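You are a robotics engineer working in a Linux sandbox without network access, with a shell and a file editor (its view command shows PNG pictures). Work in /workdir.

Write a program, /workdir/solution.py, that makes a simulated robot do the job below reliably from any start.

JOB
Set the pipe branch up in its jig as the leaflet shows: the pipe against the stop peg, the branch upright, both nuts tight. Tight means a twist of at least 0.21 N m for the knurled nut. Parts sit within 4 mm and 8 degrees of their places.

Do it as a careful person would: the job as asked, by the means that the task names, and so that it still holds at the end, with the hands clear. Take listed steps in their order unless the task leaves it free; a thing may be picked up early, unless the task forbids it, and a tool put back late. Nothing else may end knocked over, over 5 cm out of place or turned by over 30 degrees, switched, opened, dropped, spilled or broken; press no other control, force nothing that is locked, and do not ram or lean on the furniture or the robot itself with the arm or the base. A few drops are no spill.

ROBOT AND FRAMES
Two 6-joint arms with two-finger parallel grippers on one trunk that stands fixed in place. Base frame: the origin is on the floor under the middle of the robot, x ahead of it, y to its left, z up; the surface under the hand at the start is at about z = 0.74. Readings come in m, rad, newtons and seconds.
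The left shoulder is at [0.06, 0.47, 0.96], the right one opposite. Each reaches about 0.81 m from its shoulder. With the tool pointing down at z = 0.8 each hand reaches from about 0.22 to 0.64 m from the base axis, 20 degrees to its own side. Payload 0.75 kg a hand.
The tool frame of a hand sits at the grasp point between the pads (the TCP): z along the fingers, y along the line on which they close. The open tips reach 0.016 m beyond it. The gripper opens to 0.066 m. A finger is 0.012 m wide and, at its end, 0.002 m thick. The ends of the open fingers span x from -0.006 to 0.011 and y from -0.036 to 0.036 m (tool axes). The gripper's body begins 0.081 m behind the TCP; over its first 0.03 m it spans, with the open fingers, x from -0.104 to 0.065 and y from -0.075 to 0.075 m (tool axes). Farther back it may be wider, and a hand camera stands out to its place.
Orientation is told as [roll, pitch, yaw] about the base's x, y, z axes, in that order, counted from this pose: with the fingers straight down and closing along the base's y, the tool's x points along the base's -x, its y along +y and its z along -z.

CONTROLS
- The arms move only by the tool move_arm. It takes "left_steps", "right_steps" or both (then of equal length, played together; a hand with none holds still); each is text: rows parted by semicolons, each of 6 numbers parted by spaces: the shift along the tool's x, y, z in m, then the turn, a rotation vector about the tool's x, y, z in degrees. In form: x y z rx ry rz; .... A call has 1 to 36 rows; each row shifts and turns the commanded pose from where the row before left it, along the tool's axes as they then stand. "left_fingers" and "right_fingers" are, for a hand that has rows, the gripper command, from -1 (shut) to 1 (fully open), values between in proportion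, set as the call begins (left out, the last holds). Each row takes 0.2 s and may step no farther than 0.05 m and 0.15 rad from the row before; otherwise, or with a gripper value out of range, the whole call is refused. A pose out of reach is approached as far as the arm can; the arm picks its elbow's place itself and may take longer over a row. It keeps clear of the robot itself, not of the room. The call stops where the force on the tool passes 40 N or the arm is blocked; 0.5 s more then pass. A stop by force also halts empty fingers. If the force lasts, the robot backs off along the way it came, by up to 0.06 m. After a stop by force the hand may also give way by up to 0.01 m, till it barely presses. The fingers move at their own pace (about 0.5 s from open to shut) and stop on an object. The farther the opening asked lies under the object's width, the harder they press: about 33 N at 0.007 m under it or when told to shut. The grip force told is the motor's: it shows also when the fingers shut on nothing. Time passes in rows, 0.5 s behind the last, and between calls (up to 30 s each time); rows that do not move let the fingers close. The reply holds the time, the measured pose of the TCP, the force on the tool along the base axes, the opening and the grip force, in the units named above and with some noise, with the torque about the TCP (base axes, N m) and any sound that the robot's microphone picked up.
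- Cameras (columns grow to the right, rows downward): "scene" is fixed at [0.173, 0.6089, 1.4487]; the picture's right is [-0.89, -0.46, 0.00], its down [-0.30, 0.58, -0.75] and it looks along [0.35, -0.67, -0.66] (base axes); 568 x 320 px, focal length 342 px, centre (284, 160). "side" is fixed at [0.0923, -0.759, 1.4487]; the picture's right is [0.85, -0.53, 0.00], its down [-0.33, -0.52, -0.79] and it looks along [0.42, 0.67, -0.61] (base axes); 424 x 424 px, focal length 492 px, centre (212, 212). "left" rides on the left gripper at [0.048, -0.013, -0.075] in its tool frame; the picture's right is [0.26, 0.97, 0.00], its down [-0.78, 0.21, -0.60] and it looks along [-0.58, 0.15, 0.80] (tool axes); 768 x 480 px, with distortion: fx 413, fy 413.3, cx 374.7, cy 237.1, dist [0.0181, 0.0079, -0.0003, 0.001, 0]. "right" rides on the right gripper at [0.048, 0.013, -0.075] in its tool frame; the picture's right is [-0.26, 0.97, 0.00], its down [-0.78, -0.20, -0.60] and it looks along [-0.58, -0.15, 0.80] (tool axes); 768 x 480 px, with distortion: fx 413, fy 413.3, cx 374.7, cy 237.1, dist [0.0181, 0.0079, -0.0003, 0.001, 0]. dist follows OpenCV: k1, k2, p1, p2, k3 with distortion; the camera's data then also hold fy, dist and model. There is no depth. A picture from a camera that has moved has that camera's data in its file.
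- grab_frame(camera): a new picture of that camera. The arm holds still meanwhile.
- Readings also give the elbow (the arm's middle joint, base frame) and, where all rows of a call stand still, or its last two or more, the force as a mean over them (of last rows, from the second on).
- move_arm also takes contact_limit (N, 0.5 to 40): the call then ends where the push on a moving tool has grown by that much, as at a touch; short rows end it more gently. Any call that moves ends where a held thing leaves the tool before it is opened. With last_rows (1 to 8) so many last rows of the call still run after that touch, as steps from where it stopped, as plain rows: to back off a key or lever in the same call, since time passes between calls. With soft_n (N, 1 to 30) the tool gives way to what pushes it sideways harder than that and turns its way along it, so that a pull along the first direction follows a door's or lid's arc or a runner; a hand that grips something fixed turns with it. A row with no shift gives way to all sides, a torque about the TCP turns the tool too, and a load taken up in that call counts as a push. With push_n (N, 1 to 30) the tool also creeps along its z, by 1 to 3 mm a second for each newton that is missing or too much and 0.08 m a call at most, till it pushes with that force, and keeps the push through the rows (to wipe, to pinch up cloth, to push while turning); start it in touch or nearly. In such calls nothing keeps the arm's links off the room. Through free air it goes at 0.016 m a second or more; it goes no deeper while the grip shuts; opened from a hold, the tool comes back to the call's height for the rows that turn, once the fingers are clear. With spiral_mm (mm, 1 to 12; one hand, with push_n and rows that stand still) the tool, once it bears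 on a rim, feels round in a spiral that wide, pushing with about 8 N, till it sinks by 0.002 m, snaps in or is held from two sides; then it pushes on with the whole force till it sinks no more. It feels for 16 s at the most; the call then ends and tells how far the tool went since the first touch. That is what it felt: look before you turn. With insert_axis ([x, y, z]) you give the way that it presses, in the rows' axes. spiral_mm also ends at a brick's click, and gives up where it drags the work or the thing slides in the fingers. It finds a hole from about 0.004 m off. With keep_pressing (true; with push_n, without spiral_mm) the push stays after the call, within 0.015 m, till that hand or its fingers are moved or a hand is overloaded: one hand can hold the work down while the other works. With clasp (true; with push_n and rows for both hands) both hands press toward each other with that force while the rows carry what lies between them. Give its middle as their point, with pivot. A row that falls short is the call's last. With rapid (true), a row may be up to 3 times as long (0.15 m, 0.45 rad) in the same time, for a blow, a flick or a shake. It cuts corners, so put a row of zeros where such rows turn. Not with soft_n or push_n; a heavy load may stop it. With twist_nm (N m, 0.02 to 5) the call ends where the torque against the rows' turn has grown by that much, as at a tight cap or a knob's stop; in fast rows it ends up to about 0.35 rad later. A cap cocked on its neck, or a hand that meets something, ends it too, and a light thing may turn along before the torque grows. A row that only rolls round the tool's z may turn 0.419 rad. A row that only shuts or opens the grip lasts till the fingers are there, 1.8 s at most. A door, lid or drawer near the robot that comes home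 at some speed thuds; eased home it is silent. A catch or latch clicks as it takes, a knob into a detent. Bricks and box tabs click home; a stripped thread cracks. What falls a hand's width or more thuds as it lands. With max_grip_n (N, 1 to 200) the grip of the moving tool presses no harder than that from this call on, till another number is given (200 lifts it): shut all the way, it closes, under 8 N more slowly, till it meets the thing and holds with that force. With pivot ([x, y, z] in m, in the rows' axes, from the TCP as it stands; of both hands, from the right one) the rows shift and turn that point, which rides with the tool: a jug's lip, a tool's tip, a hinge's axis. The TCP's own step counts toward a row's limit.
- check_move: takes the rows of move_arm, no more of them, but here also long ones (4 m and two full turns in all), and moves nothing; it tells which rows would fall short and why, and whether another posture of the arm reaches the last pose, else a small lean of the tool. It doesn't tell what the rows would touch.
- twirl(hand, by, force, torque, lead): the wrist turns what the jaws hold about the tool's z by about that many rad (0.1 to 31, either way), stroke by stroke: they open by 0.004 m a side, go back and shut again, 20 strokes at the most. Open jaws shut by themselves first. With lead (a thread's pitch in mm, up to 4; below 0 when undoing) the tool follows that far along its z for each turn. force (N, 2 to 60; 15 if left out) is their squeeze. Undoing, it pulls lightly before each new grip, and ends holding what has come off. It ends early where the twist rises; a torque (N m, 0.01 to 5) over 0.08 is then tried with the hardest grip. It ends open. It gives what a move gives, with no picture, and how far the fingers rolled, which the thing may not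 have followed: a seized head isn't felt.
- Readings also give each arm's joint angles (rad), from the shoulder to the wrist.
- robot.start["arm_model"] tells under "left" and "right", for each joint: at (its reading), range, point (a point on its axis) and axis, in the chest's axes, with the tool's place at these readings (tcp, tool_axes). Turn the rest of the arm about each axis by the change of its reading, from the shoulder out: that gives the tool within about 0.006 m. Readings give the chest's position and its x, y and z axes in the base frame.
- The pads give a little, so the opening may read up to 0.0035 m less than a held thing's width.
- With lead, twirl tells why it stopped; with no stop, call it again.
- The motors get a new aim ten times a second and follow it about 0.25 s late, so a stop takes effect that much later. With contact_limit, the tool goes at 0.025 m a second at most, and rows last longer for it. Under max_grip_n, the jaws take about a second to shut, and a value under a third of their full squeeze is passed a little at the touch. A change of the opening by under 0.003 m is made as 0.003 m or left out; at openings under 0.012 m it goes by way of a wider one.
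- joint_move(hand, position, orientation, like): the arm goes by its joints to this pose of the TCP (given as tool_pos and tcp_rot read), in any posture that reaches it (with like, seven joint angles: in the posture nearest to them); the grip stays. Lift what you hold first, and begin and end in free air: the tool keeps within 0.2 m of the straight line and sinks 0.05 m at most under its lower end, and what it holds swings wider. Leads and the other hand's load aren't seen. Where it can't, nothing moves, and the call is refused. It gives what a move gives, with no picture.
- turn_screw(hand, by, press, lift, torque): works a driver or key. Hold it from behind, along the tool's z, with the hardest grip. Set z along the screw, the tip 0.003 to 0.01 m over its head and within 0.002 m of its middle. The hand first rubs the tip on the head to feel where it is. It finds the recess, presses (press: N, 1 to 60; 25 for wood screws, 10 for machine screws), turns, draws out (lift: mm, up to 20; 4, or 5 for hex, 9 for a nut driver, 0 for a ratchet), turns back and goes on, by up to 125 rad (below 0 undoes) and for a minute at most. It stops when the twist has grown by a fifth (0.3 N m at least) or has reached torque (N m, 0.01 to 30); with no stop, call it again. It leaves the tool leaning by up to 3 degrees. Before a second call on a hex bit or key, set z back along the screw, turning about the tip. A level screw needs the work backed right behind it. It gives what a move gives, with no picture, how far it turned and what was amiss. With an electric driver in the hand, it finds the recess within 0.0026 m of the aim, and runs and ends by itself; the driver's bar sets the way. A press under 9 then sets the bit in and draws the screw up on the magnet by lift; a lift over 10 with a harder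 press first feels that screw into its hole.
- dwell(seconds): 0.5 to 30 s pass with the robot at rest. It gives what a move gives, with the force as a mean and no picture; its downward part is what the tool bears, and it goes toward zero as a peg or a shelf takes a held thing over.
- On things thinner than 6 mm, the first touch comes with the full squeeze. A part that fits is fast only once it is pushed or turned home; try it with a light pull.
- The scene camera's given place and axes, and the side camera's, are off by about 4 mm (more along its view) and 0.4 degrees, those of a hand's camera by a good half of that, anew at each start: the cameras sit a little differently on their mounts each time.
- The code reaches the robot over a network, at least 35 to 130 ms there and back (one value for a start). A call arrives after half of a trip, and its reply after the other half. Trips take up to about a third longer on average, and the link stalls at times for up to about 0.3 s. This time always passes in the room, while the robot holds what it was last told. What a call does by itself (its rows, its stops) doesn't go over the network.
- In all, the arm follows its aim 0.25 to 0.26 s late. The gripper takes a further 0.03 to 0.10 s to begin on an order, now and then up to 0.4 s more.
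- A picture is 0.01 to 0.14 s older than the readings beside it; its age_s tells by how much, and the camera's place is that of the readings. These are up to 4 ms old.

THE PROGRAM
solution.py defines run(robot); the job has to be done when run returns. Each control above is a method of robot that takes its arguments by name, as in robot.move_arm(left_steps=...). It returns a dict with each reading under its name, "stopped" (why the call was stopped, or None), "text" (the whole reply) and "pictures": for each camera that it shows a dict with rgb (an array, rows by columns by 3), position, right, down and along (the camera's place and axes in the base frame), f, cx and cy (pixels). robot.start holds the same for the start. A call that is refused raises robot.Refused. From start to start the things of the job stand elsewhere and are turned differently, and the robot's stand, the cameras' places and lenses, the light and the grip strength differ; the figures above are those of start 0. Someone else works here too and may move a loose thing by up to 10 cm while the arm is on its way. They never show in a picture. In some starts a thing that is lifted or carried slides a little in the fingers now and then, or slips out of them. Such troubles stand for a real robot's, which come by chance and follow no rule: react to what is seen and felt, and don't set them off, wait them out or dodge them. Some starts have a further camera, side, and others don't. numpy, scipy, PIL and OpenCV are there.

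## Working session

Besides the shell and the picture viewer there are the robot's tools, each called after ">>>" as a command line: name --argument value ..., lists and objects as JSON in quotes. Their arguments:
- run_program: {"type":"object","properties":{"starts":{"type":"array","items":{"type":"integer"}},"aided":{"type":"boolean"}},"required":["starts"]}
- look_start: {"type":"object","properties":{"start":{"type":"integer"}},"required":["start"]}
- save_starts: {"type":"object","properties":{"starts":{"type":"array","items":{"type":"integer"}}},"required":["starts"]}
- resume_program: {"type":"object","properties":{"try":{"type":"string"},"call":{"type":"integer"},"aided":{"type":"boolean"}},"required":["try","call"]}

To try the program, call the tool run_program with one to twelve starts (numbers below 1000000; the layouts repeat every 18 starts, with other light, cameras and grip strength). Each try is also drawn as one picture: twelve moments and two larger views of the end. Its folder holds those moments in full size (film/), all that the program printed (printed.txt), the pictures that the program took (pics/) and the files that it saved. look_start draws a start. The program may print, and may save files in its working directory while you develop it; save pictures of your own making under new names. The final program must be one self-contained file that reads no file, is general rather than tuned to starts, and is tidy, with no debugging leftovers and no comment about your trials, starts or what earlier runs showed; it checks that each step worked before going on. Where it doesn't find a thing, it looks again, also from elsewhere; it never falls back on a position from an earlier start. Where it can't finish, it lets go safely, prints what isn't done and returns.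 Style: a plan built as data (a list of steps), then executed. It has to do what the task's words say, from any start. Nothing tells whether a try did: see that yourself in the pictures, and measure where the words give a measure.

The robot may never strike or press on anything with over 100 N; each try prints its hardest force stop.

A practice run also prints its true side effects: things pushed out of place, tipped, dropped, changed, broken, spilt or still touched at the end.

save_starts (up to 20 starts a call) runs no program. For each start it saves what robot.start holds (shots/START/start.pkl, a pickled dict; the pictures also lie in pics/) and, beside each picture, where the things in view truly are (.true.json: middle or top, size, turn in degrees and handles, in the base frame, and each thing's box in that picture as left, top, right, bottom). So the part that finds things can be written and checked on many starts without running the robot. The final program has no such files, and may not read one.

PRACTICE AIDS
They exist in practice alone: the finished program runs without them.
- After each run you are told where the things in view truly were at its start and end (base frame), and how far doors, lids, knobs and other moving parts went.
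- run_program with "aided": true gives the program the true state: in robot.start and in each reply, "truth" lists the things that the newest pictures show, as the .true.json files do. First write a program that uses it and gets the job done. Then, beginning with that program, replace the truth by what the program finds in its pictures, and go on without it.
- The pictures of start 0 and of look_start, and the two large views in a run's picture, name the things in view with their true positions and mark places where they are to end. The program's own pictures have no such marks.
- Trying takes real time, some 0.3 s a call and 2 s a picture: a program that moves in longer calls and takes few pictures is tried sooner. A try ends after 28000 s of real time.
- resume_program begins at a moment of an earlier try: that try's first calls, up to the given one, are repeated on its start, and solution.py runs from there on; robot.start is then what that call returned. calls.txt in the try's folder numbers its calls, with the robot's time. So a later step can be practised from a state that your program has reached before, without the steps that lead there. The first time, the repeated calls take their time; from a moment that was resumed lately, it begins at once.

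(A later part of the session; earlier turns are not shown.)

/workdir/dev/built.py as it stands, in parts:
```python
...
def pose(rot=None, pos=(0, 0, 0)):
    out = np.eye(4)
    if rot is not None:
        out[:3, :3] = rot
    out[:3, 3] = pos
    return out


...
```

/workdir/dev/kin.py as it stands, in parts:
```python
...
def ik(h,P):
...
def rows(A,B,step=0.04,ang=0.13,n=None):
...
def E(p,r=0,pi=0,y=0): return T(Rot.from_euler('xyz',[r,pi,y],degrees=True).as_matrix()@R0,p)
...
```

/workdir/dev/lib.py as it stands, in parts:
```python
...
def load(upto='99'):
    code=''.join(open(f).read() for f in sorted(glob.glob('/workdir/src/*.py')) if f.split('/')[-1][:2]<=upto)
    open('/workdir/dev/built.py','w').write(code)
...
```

```bash
cd /workdir && cat > /tmp/a.py <<'E'
import sys,pickle; sys.path.insert(0,'/workdir/dev')
import numpy as np,kin
from scipy.spatial.transform import Rotation as Rot
np.set_printoptions(precision=1,suppress=True,linewidth=200)
L=pickle.load(open('/workdir/runs/005_start0/log.pkl','rb'))
q0=kin.ik('right',L[0][1])
for i,(h,P,r) in enumerate(L):
    if i<20 or 30<i<48 or 72<i<88 or 113<i<127 or i>153:
        T=kin.pose(r,h);e=Rot.from_matrix(P[:3,:3]@kin.R0).as_euler('xyz');em=np.array(r[h+'_tcp_rot'])
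        print(i,'dpos',(T-P)[:3,3]*1e3,'drot',(em-e)*1e3,'dq',(kin.ik(h,T)-kin.ik(h,P))*1e3,P[:3,3]*1e3,e*1e3,np.array(r[h+'_force']))
print(L[5][2]['text'])
E
python /tmp/a.py
```

```text
0 dpos [-4.6 -2.1  1.2] drot [-7.  10.3  5. ] dq [  2.6 -11.5  13.    6.3   9.2  -5.3] [ 480. -100.  900.] [   0.  -436.3    0. ] [-3.3 -2.8 -0.5]
1 dpos [-1.9 -1.1 -0.4] drot [-0.   5.3  4. ] dq [-0.8 -6.2 10.7  5.6 -3.  -6.1] [ 501.4 -125.9  900. ] [   0.  -436.3  -60. ] [-3.5 -3.6  0.6]
2 dpos [ 0.1 -2.5  0.4] drot [ 2.   5.3 -3. ] dq [-5.2 -5.3  6.2  7.1 -0.5 -5.6] [ 480. -100.  900.] [   0.  -436.3   -0. ] [-3.8 -4.7  0.4]
3 dpos [ 0.2 -1.7  0.7] drot [ 2.   2.3 -3.7] dq [-3.3 -4.2  4.3  3.5 -0.3 -1.6] [479.7 -99.7 900. ] [   0.  -436.3    0.7] [-3.  -4.   0.4]
4 dpos [ 0.4 -1.9  0.8] drot [ 2.   2.3 -4.4] dq [-3.8 -4.1  3.7  3.6  0.1 -1.6] [479.5 -99.4 900. ] [   0.  -436.3    1.4] [-2.1 -4.1 -0.3]
5 dpos [ 0.3 -0.9  1.8] drot [ 2.   2.3 -5.1] dq [-2.2 -2.9 -2.   4.1  5.1 -1.1] [479.2 -99.1 900. ] [   0.  -436.3    2.1] [-4.1 -4.7 -0.5]
6 dpos [ 0.5 -1.1  1.9] drot [ 2.   2.3 -5.8] dq [-2.7 -2.7 -2.6  4.2  5.6 -1.2] [479.  -98.8 900. ] [   0.  -436.3    2.8] [-2.7 -4.   0.1]
7 dpos [ 0.8 -1.2  1.7] drot [ 2.   2.3 -6.5] dq [-3.2 -2.  -3.2  4.1  5.5 -0.9] [478.7 -98.5 900. ] [   0.  -436.3    3.5] [-3.4 -4.3  0.2]
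8 dpos [ 1.2 -1.5  1.8] drot [ 2.   0.3 -6.2] dq [-3.6 -2.7 -1.6  2.   3.5 -0.1] [478.4 -98.2 900. ] [   0.  -436.3    4.2] [-1.3 -1.2  0. ]
9 dpos [ 0.8 -1.   1.8] drot [ 2.   0.3 -4.9] dq [-2.6 -2.5 -2.   2.1  3.5 -0.5] [478.2 -97.9 900. ] [   0.  -436.3    4.9] [-2.5 -3.1  1.1]
10 dpos [ 1.1 -1.1  1.7] drot [ 2.   0.3 -5.6] dq [-3.1 -2.1 -2.3  2.1  3.5 -0.3] [477.9 -97.7 900. ] [   0.  -436.3    5.6] [-2.9 -2.3  0. ]
11 dpos [ 1.2 -1.2  1.7] drot [ 2.   0.3 -4.3] dq [-3.6 -2.3 -2.1  2.5  2.8 -2.2] [477.7 -97.4 900. ] [   0.  -436.3    6.3] [0.2 0.6 0.7]
12 dpos [ 1.4 -1.5  1.5] drot [ 2.   0.3 -5. ] dq [-4.2 -2.3 -1.4  2.3  2.2 -1.7] [477.4 -97.1 900. ] [   0.  -436.3    7. ] [-0.8 -0.8  1.3]
13 dpos [ 0.6 -1.1  1.2] drot [-0.   0.3 -3.7] dq [-2.  -2.1 -0.7  0.6  3.3  0.4] [477.1 -96.8 900. ] [   0.  -436.3    7.7] [-1.4 -2.   0.8]
14 dpos [ 0.8 -1.3  1.1] drot [-0.   0.3 -4.4] dq [-2.6 -1.7 -1.   0.5  3.3  0.5] [476.9 -96.5 900. ] [   0.  -436.3    8.4] [-0.3 -2.5  1.4]
15 dpos [ 0.8 -1.3  1.1] drot [-0.   0.3 -4.1] dq [-2.5 -1.8 -0.7  0.6  3.1  0.3] [476.6 -96.2 900. ] [   0.  -436.3    9.1] [-0.6 -0.2  0.2]
16 dpos [ 0.9 -1.5  1. ] drot [-0.   0.3 -4.8] dq [-3.  -1.7 -0.6  0.4  3.   0.7] [476.4 -95.9 900. ] [   0.  -436.3    9.8] [-3.  -3.1  0.4]
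17 dpos [ 1.  -1.3  1. ] drot [-0.  -0.7 -4.5] dq [-2.5 -1.4 -0.8 -0.6  2.4  1.4] [476.1 -95.6 900. ] [   0.  -436.3   10.5] [-1.2 -1.2  0.2]
18 dpos [ 1.5 -0.8  0.9] drot [ 4.   0.3 -2.2] dq [-4.2 -1.1 -1.3  4.1 -1.7 -4.8] [475.8 -95.3 900. ] [   0.  -436.3   11.2] [1.2 1.3 1.2]
19 dpos [ 1.6 -1.2  0.6] drot [ 4.   0.3 -2.9] dq [-4.8 -1.3  0.   3.8 -2.8 -4.2] [475.6 -95.  900. ] [   0.  -436.3   11.9] [1.4 1.7 0.7]
31 dpos [ 1.1 -0.9 -0.1] drot [ 2.   1.3 -2.3] dq [-3.5  0.  -0.1  3.  -1.4 -2.8] [472.4 -91.6 900. ] [   0.  -436.3   20.3] [ 0.  -0.4 -0.2]
32 dpos [ 1.3 -1.  -0.1] drot [ 2.   1.3 -2.3] dq [-3.9  0.5 -0.9  3.2 -1.2 -3.4] [471.3 -90.3 900. ] [   0.  -436.3   23.3] [-2.2 -3.8 -0.8]
33 dpos [ 1.5 -0.7 -0.3] drot [-0.   1.3 -2.3] dq [-3.3  2.7 -4.1  2.   1.7 -2.4] [470.1 -89.1 900. ] [   0.  -436.3   26.3] [-3.  -3.5 -1. ]
34 dpos [ 1.6 -1.  -0.2] drot [-0.   5.3 -0.3] dq [-5.2  2.9 -6.   7.5  4.  -9.6] [469.  -87.9 900. ] [   0.  -436.3   29.3] [-1.8 -2.1 -0.3]
35 dpos [ 1.9 -1.1 -0. ] drot [-0.   5.3 -1.3] dq [-5.5  3.4 -7.5  7.6  5.2 -9.3] [467.8 -86.6 900. ] [   0.  -436.3   32.3] [-2.4 -4.1  0.2]
36 dpos [ 1.  -0.2  0.7] drot [-0.   5.3 -0.3] dq [-3.2  2.8 -8.9  7.7  7.5 -8.8] [466.7 -85.4 900. ] [   0.  -436.3   35.3] [-2.2 -4.1 -1.1]
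37 dpos [1.2 1.  2.7] drot [-0.   3.3 -1.3] dq [ -1.3   3.5 -16.6   6.6  14.   -7.7] [465.5 -84.2 900. ] [   0.  -436.3   38.3] [-3.5 -4.9  0.1]
38 dpos [1.2 0.8 2.8] drot [-2.   3.3 -2.3] dq [ -1.    4.2 -18.2   5.2  16.9  -6.1] [464.4 -83.  900. ] [   0.  -436.3   41.3] [-3.1 -3.4  0.1]
39 dpos [1.2 1.4 2.9] drot [-2.   7.3  0.7] dq [ -1.6   6.3 -23.4  10.9  20.7 -13.4] [463.2 -81.8 900. ] [   0.  -436.3   44.3] [-1.3 -1.4 -0.2]
40 dpos [2.2 0.7 2.9] drot [-0.   6.3 -0.3] dq [ -4.2   5.4 -21.5  11.4  17.  -14.8] [462.  -80.6 900. ] [   0.  -436.3   47.3] [-1.4 -2.8  1. ]
41 dpos [1.4 1.6 3. ] drot [-0.   7.3  0.7] dq [ -2.3   6.2 -23.5  12.5  19.  -15. ] [460.9 -79.4 900. ] [   0.  -436.3   50.3] [-2.9 -4.7 -0.7]
42 dpos [ -0.9   3.  -15.9] drot [-27.   26.2  17. ] dq [  3.5  40.  -22.4   9.1  15.6 -10.7] [481.7 -98.1 933.5] [  50.  -476.2  -22. ] [4.8 6.  0.2]
43 dpos [0.8 3.5 9.3] drot [14.  -0.7 -2. ] dq [  0.2  -6.5 -20.9  14.5  14.1 -14.6] [ 480. -100.  900.] [   0.  -436.3   -0. ] [-1.2 -1.6  0.8]
44 dpos [1.  3.2 8.8] drot [12.6 -0.1 -2.2] dq [ -0.3  -5.2 -21.6  14.   14.9 -14.3] [ 480.  -100.   899.6] [  -0.6 -435.9    0.2] [-2.6 -2.3  1.3]
45 dpos [1.1 3.2 8.4] drot [12.1  1.4 -2.5] dq [ -0.7  -4.1 -22.5  15.3  15.9 -15. ] [ 479.9 -100.1  899.2] [  -1.1 -435.4    0.5] [-1.3 -1.2  0.5]
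46 dpos [1.1 3.2 8.6] drot [12.7  0.9 -2.7] dq [ -0.7  -4.6 -22.2  15.2  15.4 -14.8] [ 479.9 -100.1  898.8] [  -1.7 -434.9    0.7] [-1.  -0.4  0.8]
47 dpos [1.1 3.1 8.8] drot [13.3  0.5 -3. ] dq [ -0.8  -5.3 -21.5  15.   14.7 -14.6] [ 479.9 -100.1  898.4] [  -2.3 -434.5    1. ] [-0.6  0.1  0.6]
73 dpos [1.5 4.3 9.3] drot [ 8.9  1.6 -5.9] dq [  1.3   0.8 -34.8  13.8  27.5 -11.6] [ 479.  -101.1  887.1] [ -18.9 -420.6    7.9] [-0.3 -0.5  1.7]
74 dpos [1.2 4.8 9.4] drot [12.3 -0.4 -6.8] dq [  2.2  -1.3 -30.9  13.1  22.4  -8.9] [ 478.8 -101.3  885.4] [ -21.3 -418.6    8.8] [ 0.1 -0.1  1.3]
75 dpos [1.1 4.8 9.9] drot [11.7 -0.5 -4.8] dq [  2.2  -2.3 -30.8  13.5  23.  -11.3] [ 478.7 -101.5  883.7] [ -23.7 -416.5    9.8] [-1.5 -1.  -0.2]
76 dpos [1.7 5.7 9.5] drot [16.1 -2.5 -3.8] dq [  1.8  -1.7 -30.2  14.4  16.6 -12.7] [ 478.5 -101.7  882.1] [ -26.1 -414.5   10.8] [0.6 1.6 1.4]
77 dpos [1.4 5.3 8.1] drot [14.5 -1.5 -2.8] dq [  1.9  -0.8 -27.1  13.6  14.4 -11.8] [ 478.3 -101.8  880.4] [ -28.5 -412.5   11.8] [-1.  -1.7  0.3]
78 dpos [1.4 5.6 9. ] drot [14.9 -3.6 -5.7] dq [  2.9  -1.3 -28.7  11.3  16.3  -7.6] [ 478.2 -102.   878.7] [ -30.9 -410.4   12.7] [-1.  -0.1  1.1]
79 dpos [1.8 5.4 7.9] drot [10.3 -5.6  0.3] dq [  3.2   0.6 -27.7   7.   14.5  -9.5] [ 478.  -102.2  877.1] [ -33.3 -408.4   13.7] [-2.2 -1.8  0.2]
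80 dpos [1.4 5.4 7.4] drot [ 7.7 -5.7  2.4] dq [  4.4   1.  -26.6   5.2  14.9  -8.9] [ 477.8 -102.4  875.4] [ -35.7 -406.3   14.6] [-2.1 -3.  -0.2]
81 dpos [1.7 5.8 6.9] drot [ 8.1 -5.7  3.4] dq [  4.1   2.9 -28.5   5.7  14.  -10.3] [ 477.7 -102.6  873.8] [ -38.1 -404.3   15.6] [-2.5 -3.4  0.4]
82 dpos [1.8 6.1 8.3] drot [10.5 -7.8  2.5] dq [  4.4   0.3 -28.1   5.4  13.5  -9.7] [ 477.5 -102.8  872.1] [ -40.5 -402.2   16.5] [-2.  -2.3  1.2]
83 dpos [ -1.3   2.8 -20. ] drot [-35.   27.2  22. ] dq [  4.9  48.2 -24.6   4.5  16.1  -9.6] [490.8 -88.1 920.9] [  50.  -476.2  -22. ] [ 0.5  0.7 -3. ]
84 dpos [  0.8   5.2 -14.9] drot [-21.   19.3  14. ] dq [  4.7  47.2 -36.9   5.9  15.2  -8.7] [ 480. -100.  900.] [   0.  -436.3   -0. ] [ 5.2  5.6 -1.3]
85 dpos [  0.7   4.9 -15.7] drot [-20.4  18.9  13.8] dq [  4.4  46.9 -33.5   5.   11.6  -7.3] [ 479.9 -100.1  899.8] [  -0.6 -435.9    0.2] [ 4.3  5.1 -0.9]
86 dpos [  0.2   5.1 -15.8] drot [-19.9  21.4  13.5] dq [  4.7  46.8 -33.4   7.8  12.7  -8.5] [ 479.7 -100.3  899.5] [  -1.1 -435.4    0.5] [ 2.1  1.6 -1.9]
87 dpos [  0.3   5.2 -15.4] drot [-19.3  21.9  11.3] dq [  4.6  47.3 -36.1   8.7  15.2  -7.6] [ 479.6 -100.4  899.3] [  -1.7 -434.9    0.7] [ 2.3  2.  -2. ]
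114 dpos [ 1.5  6.6 -7.7] drot [-5.1 12.6  4.1] dq [  4.1  35.4 -39.1  10.4  14.4  -7.2] [ 475.6 -104.9  892.1] [ -18.9 -420.6    7.9] [ 2.1  2.6 -1. ]
115 dpos [ 1.4  6.1 -8.8] drot [-8.7 15.6  8.2] dq [  3.4  37.3 -39.3  11.8  15.9 -11.8] [ 475.  -105.5  891.1] [ -21.3 -418.6    8.8] [ 3.9  4.6 -0.4]
116 dpos [ 2.   6.5 -7.6] drot [-6.3 13.5  7.2] dq [  3.2  36.5 -41.6  11.8  15.9 -12.2] [ 474.4 -106.1  890.1] [ -23.7 -416.5    9.8] [ 1.3  1.3 -1.3]
117 dpos [ 1.5  6.2 -7.8] drot [-6.9 13.5  8.2] dq [  3.4  35.  -38.1  11.1  14.2 -11.9] [ 473.9 -106.8  889.1] [ -26.1 -414.5   10.8] [ 2.  4. -1.]
118 dpos [ 2.   6.5 -7.1] drot [-4.5 11.5  7.2] dq [  3.1  34.4 -38.9  10.8  12.7 -11.5] [ 473.3 -107.4  888.1] [ -28.5 -412.5   11.8] [ 2.4  1.4 -0.1]
119 dpos [ 1.9  6.3 -7.2] drot [-4.1 11.4  8.3] dq [  2.9  33.4 -36.8  11.   10.8 -12.4] [ 472.7 -108.   887.1] [ -30.9 -410.4   12.7] [ 3.2  3.8 -0.4]
120 dpos [ 1.8  5.8 -8.4] drot [-6.7 10.4 14.3] dq [  2.8  33.  -31.6   8.4   5.9 -15.3] [ 472.1 -108.7  886.2] [ -33.3 -408.4   13.7] [ 2.1  2.6 -0.9]
121 dpos [ 2.4  6.2 -7.2] drot [-4.3  8.3 13.4] dq [  2.5  32.2 -33.9   8.5   5.9 -15.6] [ 471.5 -109.3  885.2] [ -35.7 -406.3   14.6] [ 2.4  2.2 -1. ]
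122 dpos [ 2.9  5.2 -8. ] drot [-3.9  8.3 12.4] dq [  0.4  31.7 -30.2   8.1   2.1 -15.5] [ 470.9 -110.   884.2] [ -38.1 -404.3   15.6] [1.  1.8 0.1]
123 dpos [ 2.7  4.7 -8.1] drot [-4.5 10.2 11.5] dq [ -0.2  31.5 -29.8   9.5   3.7 -15.9] [ 470.3 -110.6  883.2] [ -40.5 -402.2   16.5] [2.1 3.1 0.6]
124 dpos [ -0.5  -0.1 -14.8] drot [-25.2  18.3  19.9] dq [  0.1  30.2  -7.5   2.5   3.  -11.7] [485.6 -89.9 903. ] [  51.2 -468.3   -0.9] [-1.  -0.3 -1.6]
125 dpos [  1.5   2.9 -11.6] drot [-12.   10.3  21. ] dq [ -0.2  29.7 -14.7   4.5  -5.7 -17.2] [ 480. -100.  900.] [   0.  -436.3   -0. ] [-1.5 -1.9 -1.4]
126 dpos [  1.6   2.9 -11.3] drot [-11.4  10.   19. ] dq [ -0.1  29.5 -15.4   4.2  -4.9 -15.4] [ 479.9 -100.1  900. ] [  -0.6 -436.    -0. ] [-0.6 -0.4 -1.4]
154 dpos [ 2.7  4.8 -7.4] drot [-0.9  3.5 17.1] dq [  0.   25.3 -19.5   5.8  -8.8 -17. ] [ 478.  -103.4  899.1] [ -17.1 -425.5   -0.1] [ 1.1  0.8 -0.4]
155 dpos [ 2.   3.8 -7.6] drot [-5.3  6.9 16.1] dq [  0.1  24.9 -19.2   6.   -2.7 -16.2] [ 477.7 -103.9  899. ] [ -19.7 -423.9   -0.1] [ 0.3 -0.9 -0.4]
156 dpos [ 2.4  4.4 -7.2] drot [-2.8  5.3 16.2] dq [  0.1  25.1 -20.5   6.3  -4.7 -16.7] [ 477.4 -104.4  898.9] [ -22.2 -422.3   -0.2] [ 1.   0.8 -1.2]
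157 dpos [ 2.7  4.9 -6.9] drot [-0.3  3.7 16.2] dq [ -0.   24.6 -20.4   6.4  -7.4 -17. ] [ 477.1 -105.   898.8] [ -24.7 -420.7   -0.2] [ 1.3  3.  -0.2]
158 dpos [ 2.2  4.5 -6.6] drot [-0.8  7.1 19.3] dq [ -0.9  22.9 -19.   10.4  -6.1 -22.9] [ 476.8 -105.5  898.6] [ -27.2 -419.1   -0.3] [-1.  -2.  -1.6]
159 dpos [ 3.4  4.2 -6.1] drot [ 1.8  3.5 17.3] dq [ -2.5  22.2 -18.7   8.4  -9.8 -21.6] [ 476.5 -106.   898.5] [ -29.8 -417.5   -0.3] [ 1.3  2.7 -0.3]
160 dpos [ 3.8  3.3 -4.3] drot [-4.7  3.9 14.4] dq [ -2.4  22.8 -26.2   5.4   3.3 -19.3] [ 476.2 -106.5  898.4] [ -32.3 -415.9   -0.4] [1.  2.4 0.4]
161 dpos [ 4.4  4.1 -4.2] drot [-0.2  2.3 14.4] dq [ -2.9  23.3 -27.    6.9  -1.3 -20.8] [ 475.9 -107.   898.3] [ -34.8 -414.3   -0.4] [0.5 1.5 0.2]
162 dpos [ 4.2  3.9 -5. ] drot [ 2.3  0.8 16.5] dq [ -3.3  20.9 -19.6   6.3  -9.7 -21.1] [ 475.6 -107.5  898.2] [ -37.3 -412.8   -0.5] [2.3 3.6 0.3]
163 dpos [ 4.6  3.9 -5.4] drot [ 2.8  1.2 16.5] dq [ -4.1  22.2 -20.7   7.1 -10.5 -22.2] [ 475.3 -108.   898.1] [ -39.8 -411.2   -0.5] [ 0.3  0.3 -0.9]
164 dpos [ 4.7  1.8 -4.5] drot [-4.7  2.6 13.6] dq [ -5.2  21.  -22.    3.7  -0.5 -19.6] [ 475.  -108.5  898. ] [ -42.3 -409.6   -0.6] [-1.7 -2.3 -1.2]
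time: 6.3
left_tool_pos: [0.2793, 0.0783, 1.0766]
left_tcp_rot: [0.011, 0.005, 0.0]
left_force: [1.6, -2.2, 1.3]
left_moment: [0.06, 0.03, 0.01]
left_gripper_width: 0.066
left_finger_force: 0.1
left_joint angles: [1.059, 0.339, 0.0, 1.054, 0.0, 1.761, 1.059]
left_elbow: [0.1359, 0.3342, 1.2229]
right_tool_pos: [0.4795, -0.1, 0.9018]
right_tcp_rot: [0.002, -0.434, -0.003]
right_force: [-4.1, -4.7, -0.5]
right_moment: [0.12, -0.05, 0.03]
right_gripper_width: 0.066
right_finger_force: 0.0
right_joint angles: [0.834, 0.581, 0.0, 1.312, -0.384, 0.979, 1.007]
right_elbow: [0.2038, -0.3111, 1.1781]
right joints allow a turn about the tool's z of: [1.92, -4.014]
chest position: [0.0, -0.0, 0.9599]
chest axes: [[1.0, 0.0, 0.0], [0.0, 1.0, 0.0], [0.0, 0.0, 1.0]]
```

```bash
cd /workdir && cat > dev/e1.py <<'E'
import pickle
def run(robot):
    log=[]
    h='right';cmd=pose(robot.start,h)
    P=E([0.33,-0.25,0.92])
    r=robot.move_arm(right_steps=rows(cmd,P))
    def do(row,n,tag):
        r=robot.move_arm(right_steps='; '.join([' '.join('%.6f'%v for v in row)]*n))
        log.append((tag,row,n,{a:b for a,b in r.items() if a not in('pictures','truth')}))
    do([0,0,0,0,0,0],3,'zero')
    for k,vals in((1,(0.00004,0.00014,0.00016,0.0004,-0.0006)),(5,(0.004,0.04,0.14,0.16,-0.3)),(2,(0.00004,0.00014,-0.00016))):
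        for v in vals:
            row=[0]*6;row[k]=v
            for i in range(2): do(row,36,'acc')
    for k,v in((1,0.0002),(5,0.1),(2,0.0002),(3,0.1)):
        row=[0]*6;row[k]=v*25;do(row,1,'big')
        for i in range(25):
            row=[0]*6;row[k]=v;do(row,1,'stair%d'%k)
    pickle.dump(log,open('log.pkl','wb'))
E
cat dev/kin.py dev/e1.py > solution.py
```

```text
(no output)
```

>>> run_program --starts '[0]' --aided true

```text
start 0: the program ran to its end; ended at 286 s after 132 calls; force stops 0; side effects: none; picture: runs/011_start0/film.png
truly, at the start (base frame, m): vee block middle [0.588, -0.186, 0.757], turned 160.0 degrees; clamp strap middle [0.525, -0.308, 0.745], turned -27.0 degrees; vee block middle [0.603, -0.404, 0.757], turned 170.0 degrees; clamp strap middle [0.289, -0.27, 0.745], turned -141.0 degrees; drilled pipe middle [0.507, -0.358, 0.771], turned -85.0 degrees; stop peg middle [0.59, 0.288, 0.771], turned -12.0 degrees; branch saddle middle [0.39, -0.118, 0.755], turned -84.0 degrees; short branch pipe middle [0.623, 0.05, 0.77], turned -110.0 degrees; pipe flange middle [0.494, 0.18, 0.749], turned -118.0 degrees; knurled nut middle [0.41, 0.182, 0.748], turned -35.0 degrees; knurled nut middle [0.389, 0.272, 0.748], turned 98.0 degrees
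truly, at the end (base frame, m): vee block middle [0.588, -0.186, 0.757], turned 160.0 degrees; clamp strap middle [0.525, -0.308, 0.745], turned -27.0 degrees; vee block middle [0.603, -0.404, 0.757], turned 170.0 degrees; clamp strap middle [0.289, -0.27, 0.745], turned -141.0 degrees; drilled pipe middle [0.507, -0.358, 0.771], turned -85.0 degrees; stop peg middle [0.59, 0.288, 0.771], turned -12.0 degrees; branch saddle middle [0.39, -0.118, 0.755], turned -84.0 degrees; short branch pipe middle [0.623, 0.05, 0.77], turned -110.0 degrees; pipe flange middle [0.494, 0.18, 0.749], turned -118.0 degrees; knurled nut middle [0.41, 0.182, 0.748], turned -35.0 degrees; knurled nut middle [0.389, 0.272, 0.748], turned 98.0 degrees; scrap tray middle [0.481, -0.6, 0.754], turned -90.0 degrees
```

```bash
cd /workdir && cat > /tmp/a.py <<'E'
import sys,pickle; sys.path.insert(0,'/workdir/dev')
import numpy as np,kin
from scipy.spatial.transform import Rotation as Rot
np.set_printoptions(precision=1,suppress=True,linewidth=200)
L=pickle.load(open('/workdir/runs/011_start0/log.pkl','rb'))
prev=kin.pose(L[0][3],'right');seq={}
for tag,row,n,r in L[1:]:
    T=kin.pose(r,'right');d=np.linalg.inv(prev)@T;st=np.r_[d[:3,3]*1e3,Rot.from_matrix(d[:3,:3]).as_rotvec()*57.3];prev=T
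    if tag[:5]!='stair': print(tag,np.array(row)*n*[1e3,1e3,1e3,1,1,1],max(row,key=abs),st)
    else: seq.setdefault(tag,[]).append(st)
for k,v in seq.items(): print(k);print(np.cumsum(v,0).T)
E
python /tmp/a.py
```

```text
acc [0.  1.4 0.  0.  0.  0. ] 4e-05 [ 0.6 -0.5  1.7  0.1  0.1  0. ]
acc [0.  1.4 0.  0.  0.  0. ] 4e-05 [ 0.1 -0.3  0.8  0.1  0.1  0.1]
acc [0. 5. 0. 0. 0. 0.] 0.00014 [-0.1  2.2  2.2 -0.1  0.1 -0.2]
acc [0. 5. 0. 0. 0. 0.] 0.00014 [-0.3  4.   1.   0.  -0.   0. ]
acc [0.  5.8 0.  0.  0.  0. ] 0.00016 [ 0.5  6.9 -0.1  0.  -0.   0. ]
acc [0.  5.8 0.  0.  0.  0. ] 0.00016 [-0.3  7.3  0.3  0.  -0.   0. ]
acc [ 0.  14.4  0.   0.   0.   0. ] 0.0004 [-0.5 14.7 -0.4 -0.1 -0.1 -0. ]
acc [ 0.  14.4  0.   0.   0.   0. ] 0.0004 [ 0.2 13.8  0.5  0.   0.1  0. ]
acc [  0.  -21.6   0.    0.    0.    0. ] -0.0006 [  0.1 -19.9   9.1   1.3   1.3   0.2]
acc [  0.  -21.6   0.    0.    0.    0. ] -0.0006 [  0.6 -20.4  -0.4  -0.1  -0.   -0.1]
acc [0.  0.  0.  0.  0.  0.1] 0.004 [ 0.4 -1.1  0.  -0.1 -0.1  0. ]
acc [0.  0.  0.  0.  0.  0.1] 0.004 [ 0.  -0.6 -0.5 -0.1 -0.1  0. ]
acc [0.  0.  0.  0.  0.  1.4] 0.04 [-0.4  0.1 -0.4 -0.2 -0.2  1.2]
acc [0.  0.  0.  0.  0.  1.4] 0.04 [ 0.   0.7 -0.7 -0.2  0.   1.4]
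acc [0. 0. 0. 0. 0. 5.] 0.14 [ 0.2  0.1 -1.1 -0.1 -0.1  4.9]
acc [0. 0. 0. 0. 0. 5.] 0.14 [-0.3 -0.4 -0.4 -0.1  0.   5.3]
acc [0.  0.  0.  0.  0.  5.8] 0.16 [-0.2 -0.3 -0.3  0.1 -0.2  5.8]
acc [0.  0.  0.  0.  0.  5.8] 0.16 [ 0.1 -0.1  0.  -0.2 -0.   5.8]
acc [  0.    0.    0.    0.    0.  -10.8] -0.3 [ -0.   -0.3  -0.3   0.   -0.2 -10.1]
acc [  0.    0.    0.    0.    0.  -10.8] -0.3 [ -0.6   0.5  -0.8  -0.1   0.1 -10.6]
acc [0.  0.  1.4 0.  0.  0. ] 4e-05 [ 0.4  0.4 -0.2 -0.1  0.1 -0.6]
acc [0.  0.  1.4 0.  0.  0. ] 4e-05 [-0.  -0.4 -0.1 -0.   0.   0.1]
acc [0. 0. 5. 0. 0. 0.] 0.00014 [-0.5  1.3  0.3 -0.2 -0.2 -0. ]
acc [0. 0. 5. 0. 0. 0.] 0.00014 [ 0.1 -0.2  1.7 -0.1 -0.1 -0.1]
acc [ 0.   0.  -5.8  0.   0.   0. ] -0.00016 [ 1.2 -1.4 -0.3  0.5  0.4  0. ]
acc [ 0.   0.  -5.8  0.   0.   0. ] -0.00016 [ 0.1 -0.2 -4.8  0.2  0.4  0.1]
big [0. 5. 0. 0. 0. 0.] 0.005 [-0.2  4.2 -2.5 -0.3 -0.4  0. ]
big [0.  0.  0.  0.  0.  2.5] 2.5 [ 0.4  0.6 -0.2  0.1 -0.   2.1]
big [0. 0. 5. 0. 0. 0.] 0.005 [-0.7  0.8  0.7 -0.2 -0.1 -0. ]
big [0.  0.  0.  2.5 0.  0. ] 2.5 [-0.5 -1.7  2.5  2.4  0.1 -0.1]
stair1
[[-0.1 -0.1 -0.2 -0.2 -0.3 -0.5 -0.5 -0.4 -0.5 -0.5 -0.5 -0.5 -0.6 -0.2 -0.3 -0.1 -0.3 -0.4 -0.4 -0.5 -0.6 -0.3 -0.4 -0.5 -0.5]
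 [ 0.4  0.6  0.8  0.9  1.   1.5  1.6  2.3  2.4  2.5  2.6  2.6  2.7  3.2  3.3  3.7  3.8  3.9  4.   4.1  4.1  4.6  4.7  4.8  4.9]
 [-0.4 -0.7 -0.8 -1.  -1.1 -1.6 -1.8 -2.  -2.1 -2.2 -2.3 -2.3 -2.4 -2.4 -2.5 -2.6 -2.8 -2.9 -3.  -3.  -3.1 -3.  -3.1 -3.2 -3.3]
 [-0.  -0.  -0.  -0.1 -0.1 -0.1 -0.2 -0.2 -0.2 -0.2 -0.2 -0.2 -0.2 -0.2 -0.2 -0.2 -0.2 -0.3 -0.3 -0.3 -0.3 -0.3 -0.3 -0.3 -0.3]
 [ 0.   0.   0.  -0.1 -0.1 -0.2 -0.2 -0.2 -0.2 -0.2 -0.2 -0.2 -0.2 -0.2 -0.3 -0.3 -0.3 -0.3 -0.3 -0.3 -0.3 -0.3 -0.3 -0.3 -0.4]
 [-0.  -0.  -0.   0.   0.   0.   0.   0.   0.   0.   0.   0.   0.   0.   0.   0.   0.   0.   0.   0.   0.   0.   0.   0.   0. ]]
stair5
[[ 0.3  0.3  0.2  0.1  0.1  0.2  0.3  0.2  0.1  0.1  0.1  0.1  0.3  0.1  0.1 -0.1 -0.2 -0.2 -0.5 -0.6 -0.6 -0.7  0.1  0.1 -0. ]
 [ 0.4  0.4  0.5  0.4  0.5  0.5  0.6  0.6  0.6  0.7  0.8  0.8  1.2  1.1  1.1  0.9  0.9  0.9  0.9  0.9  0.9  1.   1.5  1.5  1.6]
 [ 0.   0.   0.  -0.   0.   0.1  0.1  0.1  0.   0.   0.   0.  -0.2 -0.2 -0.2 -0.2 -0.2 -0.2 -0.  -0.  -0.   0.  -0.2 -0.2 -0.3]
 [-0.1 -0.2 -0.2 -0.1 -0.1 -0.1 -0.1 -0.1 -0.1 -0.1 -0.1 -0.1 -0.2 -0.2 -0.2 -0.2 -0.2 -0.2 -0.1 -0.1 -0.1 -0.1 -0.3 -0.3 -0.3]
 [ 0.1  0.1  0.1 -0.  -0.  -0.  -0.  -0.1 -0.1 -0.1 -0.1 -0.1 -0.  -0.  -0.  -0.1 -0.1 -0.1 -0.2 -0.2 -0.2 -0.2 -0.  -0.  -0. ]
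 [ 0.2  0.2  0.3  0.7  0.7  0.7  0.7  1.2  1.2  1.2  1.2  1.2  1.4  1.4  1.4  1.8  1.8  1.8  2.2  2.2  2.3  2.3  2.4  2.4  2.4]]
stair2
[[-0.  -0.  -0.1 -0.6 -0.3 -0.2 -0.2 -0.3 -0.2 -0.2 -0.2 -0.  -0.  -0.  -0.5 -0.2 -0.2 -0.1 -0.  -0.   0.   0.1 -0.1 -0.1 -0.3]
 [-0.1 -0.1 -0.1  0.3  0.1  0.  -0.1 -0.3 -0.4 -0.4 -0.5 -0.3 -0.3 -0.3  0.1 -0.1 -0.1 -0.2 -0.3 -0.4 -0.5 -0.6 -0.6 -0.6 -0.6]
 [ 0.1  0.3  0.4  0.9  1.3  1.6  1.8  2.1  2.3  2.5  2.6  2.8  2.9  3.   3.3  3.5  3.7  3.8  4.   4.1  4.4  4.6  4.7  4.9  5. ]
 [ 0.1  0.1  0.1 -0.  -0.  -0.  -0.  -0.   0.1  0.1  0.1  0.1  0.1  0.1 -0.  -0.  -0.  -0.   0.1  0.1  0.1  0.1  0.1  0.1  0.1]
 [-0.  -0.  -0.  -0.1 -0.1 -0.1 -0.1 -0.1 -0.1 -0.  -0.  -0.  -0.  -0.  -0.1 -0.1 -0.1 -0.1 -0.1 -0.1 -0.1 -0.1 -0.  -0.  -0.1]
 [ 0.3  0.5  0.5  0.5  0.5  0.5  0.5  0.5  0.5  0.5  0.5  0.5  0.5  0.5  0.5  0.5  0.5  0.5  0.5  0.5  0.5  0.5  0.5  0.5  0.5]]
stair3
[[ 0.   0.   0.   0.   0.2  0.2  0.4  0.8  0.7  0.6  0.5  0.4  0.3  0.2  0.1  0.1  0.1  0.1  0.4  0.4  1.   0.9  0.8  0.7  0.8]
 [ 0.2  0.2  0.3  0.3  0.5  0.5  0.5 -0.1  0.   0.1  0.1  0.2  0.3  0.6  0.8  0.8  0.8  0.9  0.8  0.8 -0.1 -0.   0.1  0.2  0.3]
 [-0.  -0.  -0.  -0.  -0.  -0.  -0.1  0.4  0.4  0.3  0.6  0.6  0.5  1.   0.9  0.9  0.9  0.8  0.7  0.7  0.4  0.3  0.2  0.2  0.2]
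 [ 0.1  0.1  0.1  0.1  0.4  0.4  0.4  0.8  0.8  0.8  1.1  1.1  1.1  1.5  1.5  1.5  1.5  1.5  1.9  1.9  2.3  2.3  2.3  2.3  2.3]
 [ 0.   0.   0.   0.  -0.4 -0.4 -0.4 -0.1 -0.1 -0.1 -0.3 -0.4 -0.4 -0.1 -0.1 -0.1 -0.1 -0.1 -0.4 -0.4 -0.1 -0.1 -0.1 -0.1 -0.1]
 [ 0.   0.   0.   0.   0.  -0.1 -0.1 -0.1 -0.1 -0.1  0.   0.  -0.1 -0.1 -0.1 -0.1 -0.1 -0.1  0.   0.  -0.  -0.  -0.  -0.  -0. ]]
```

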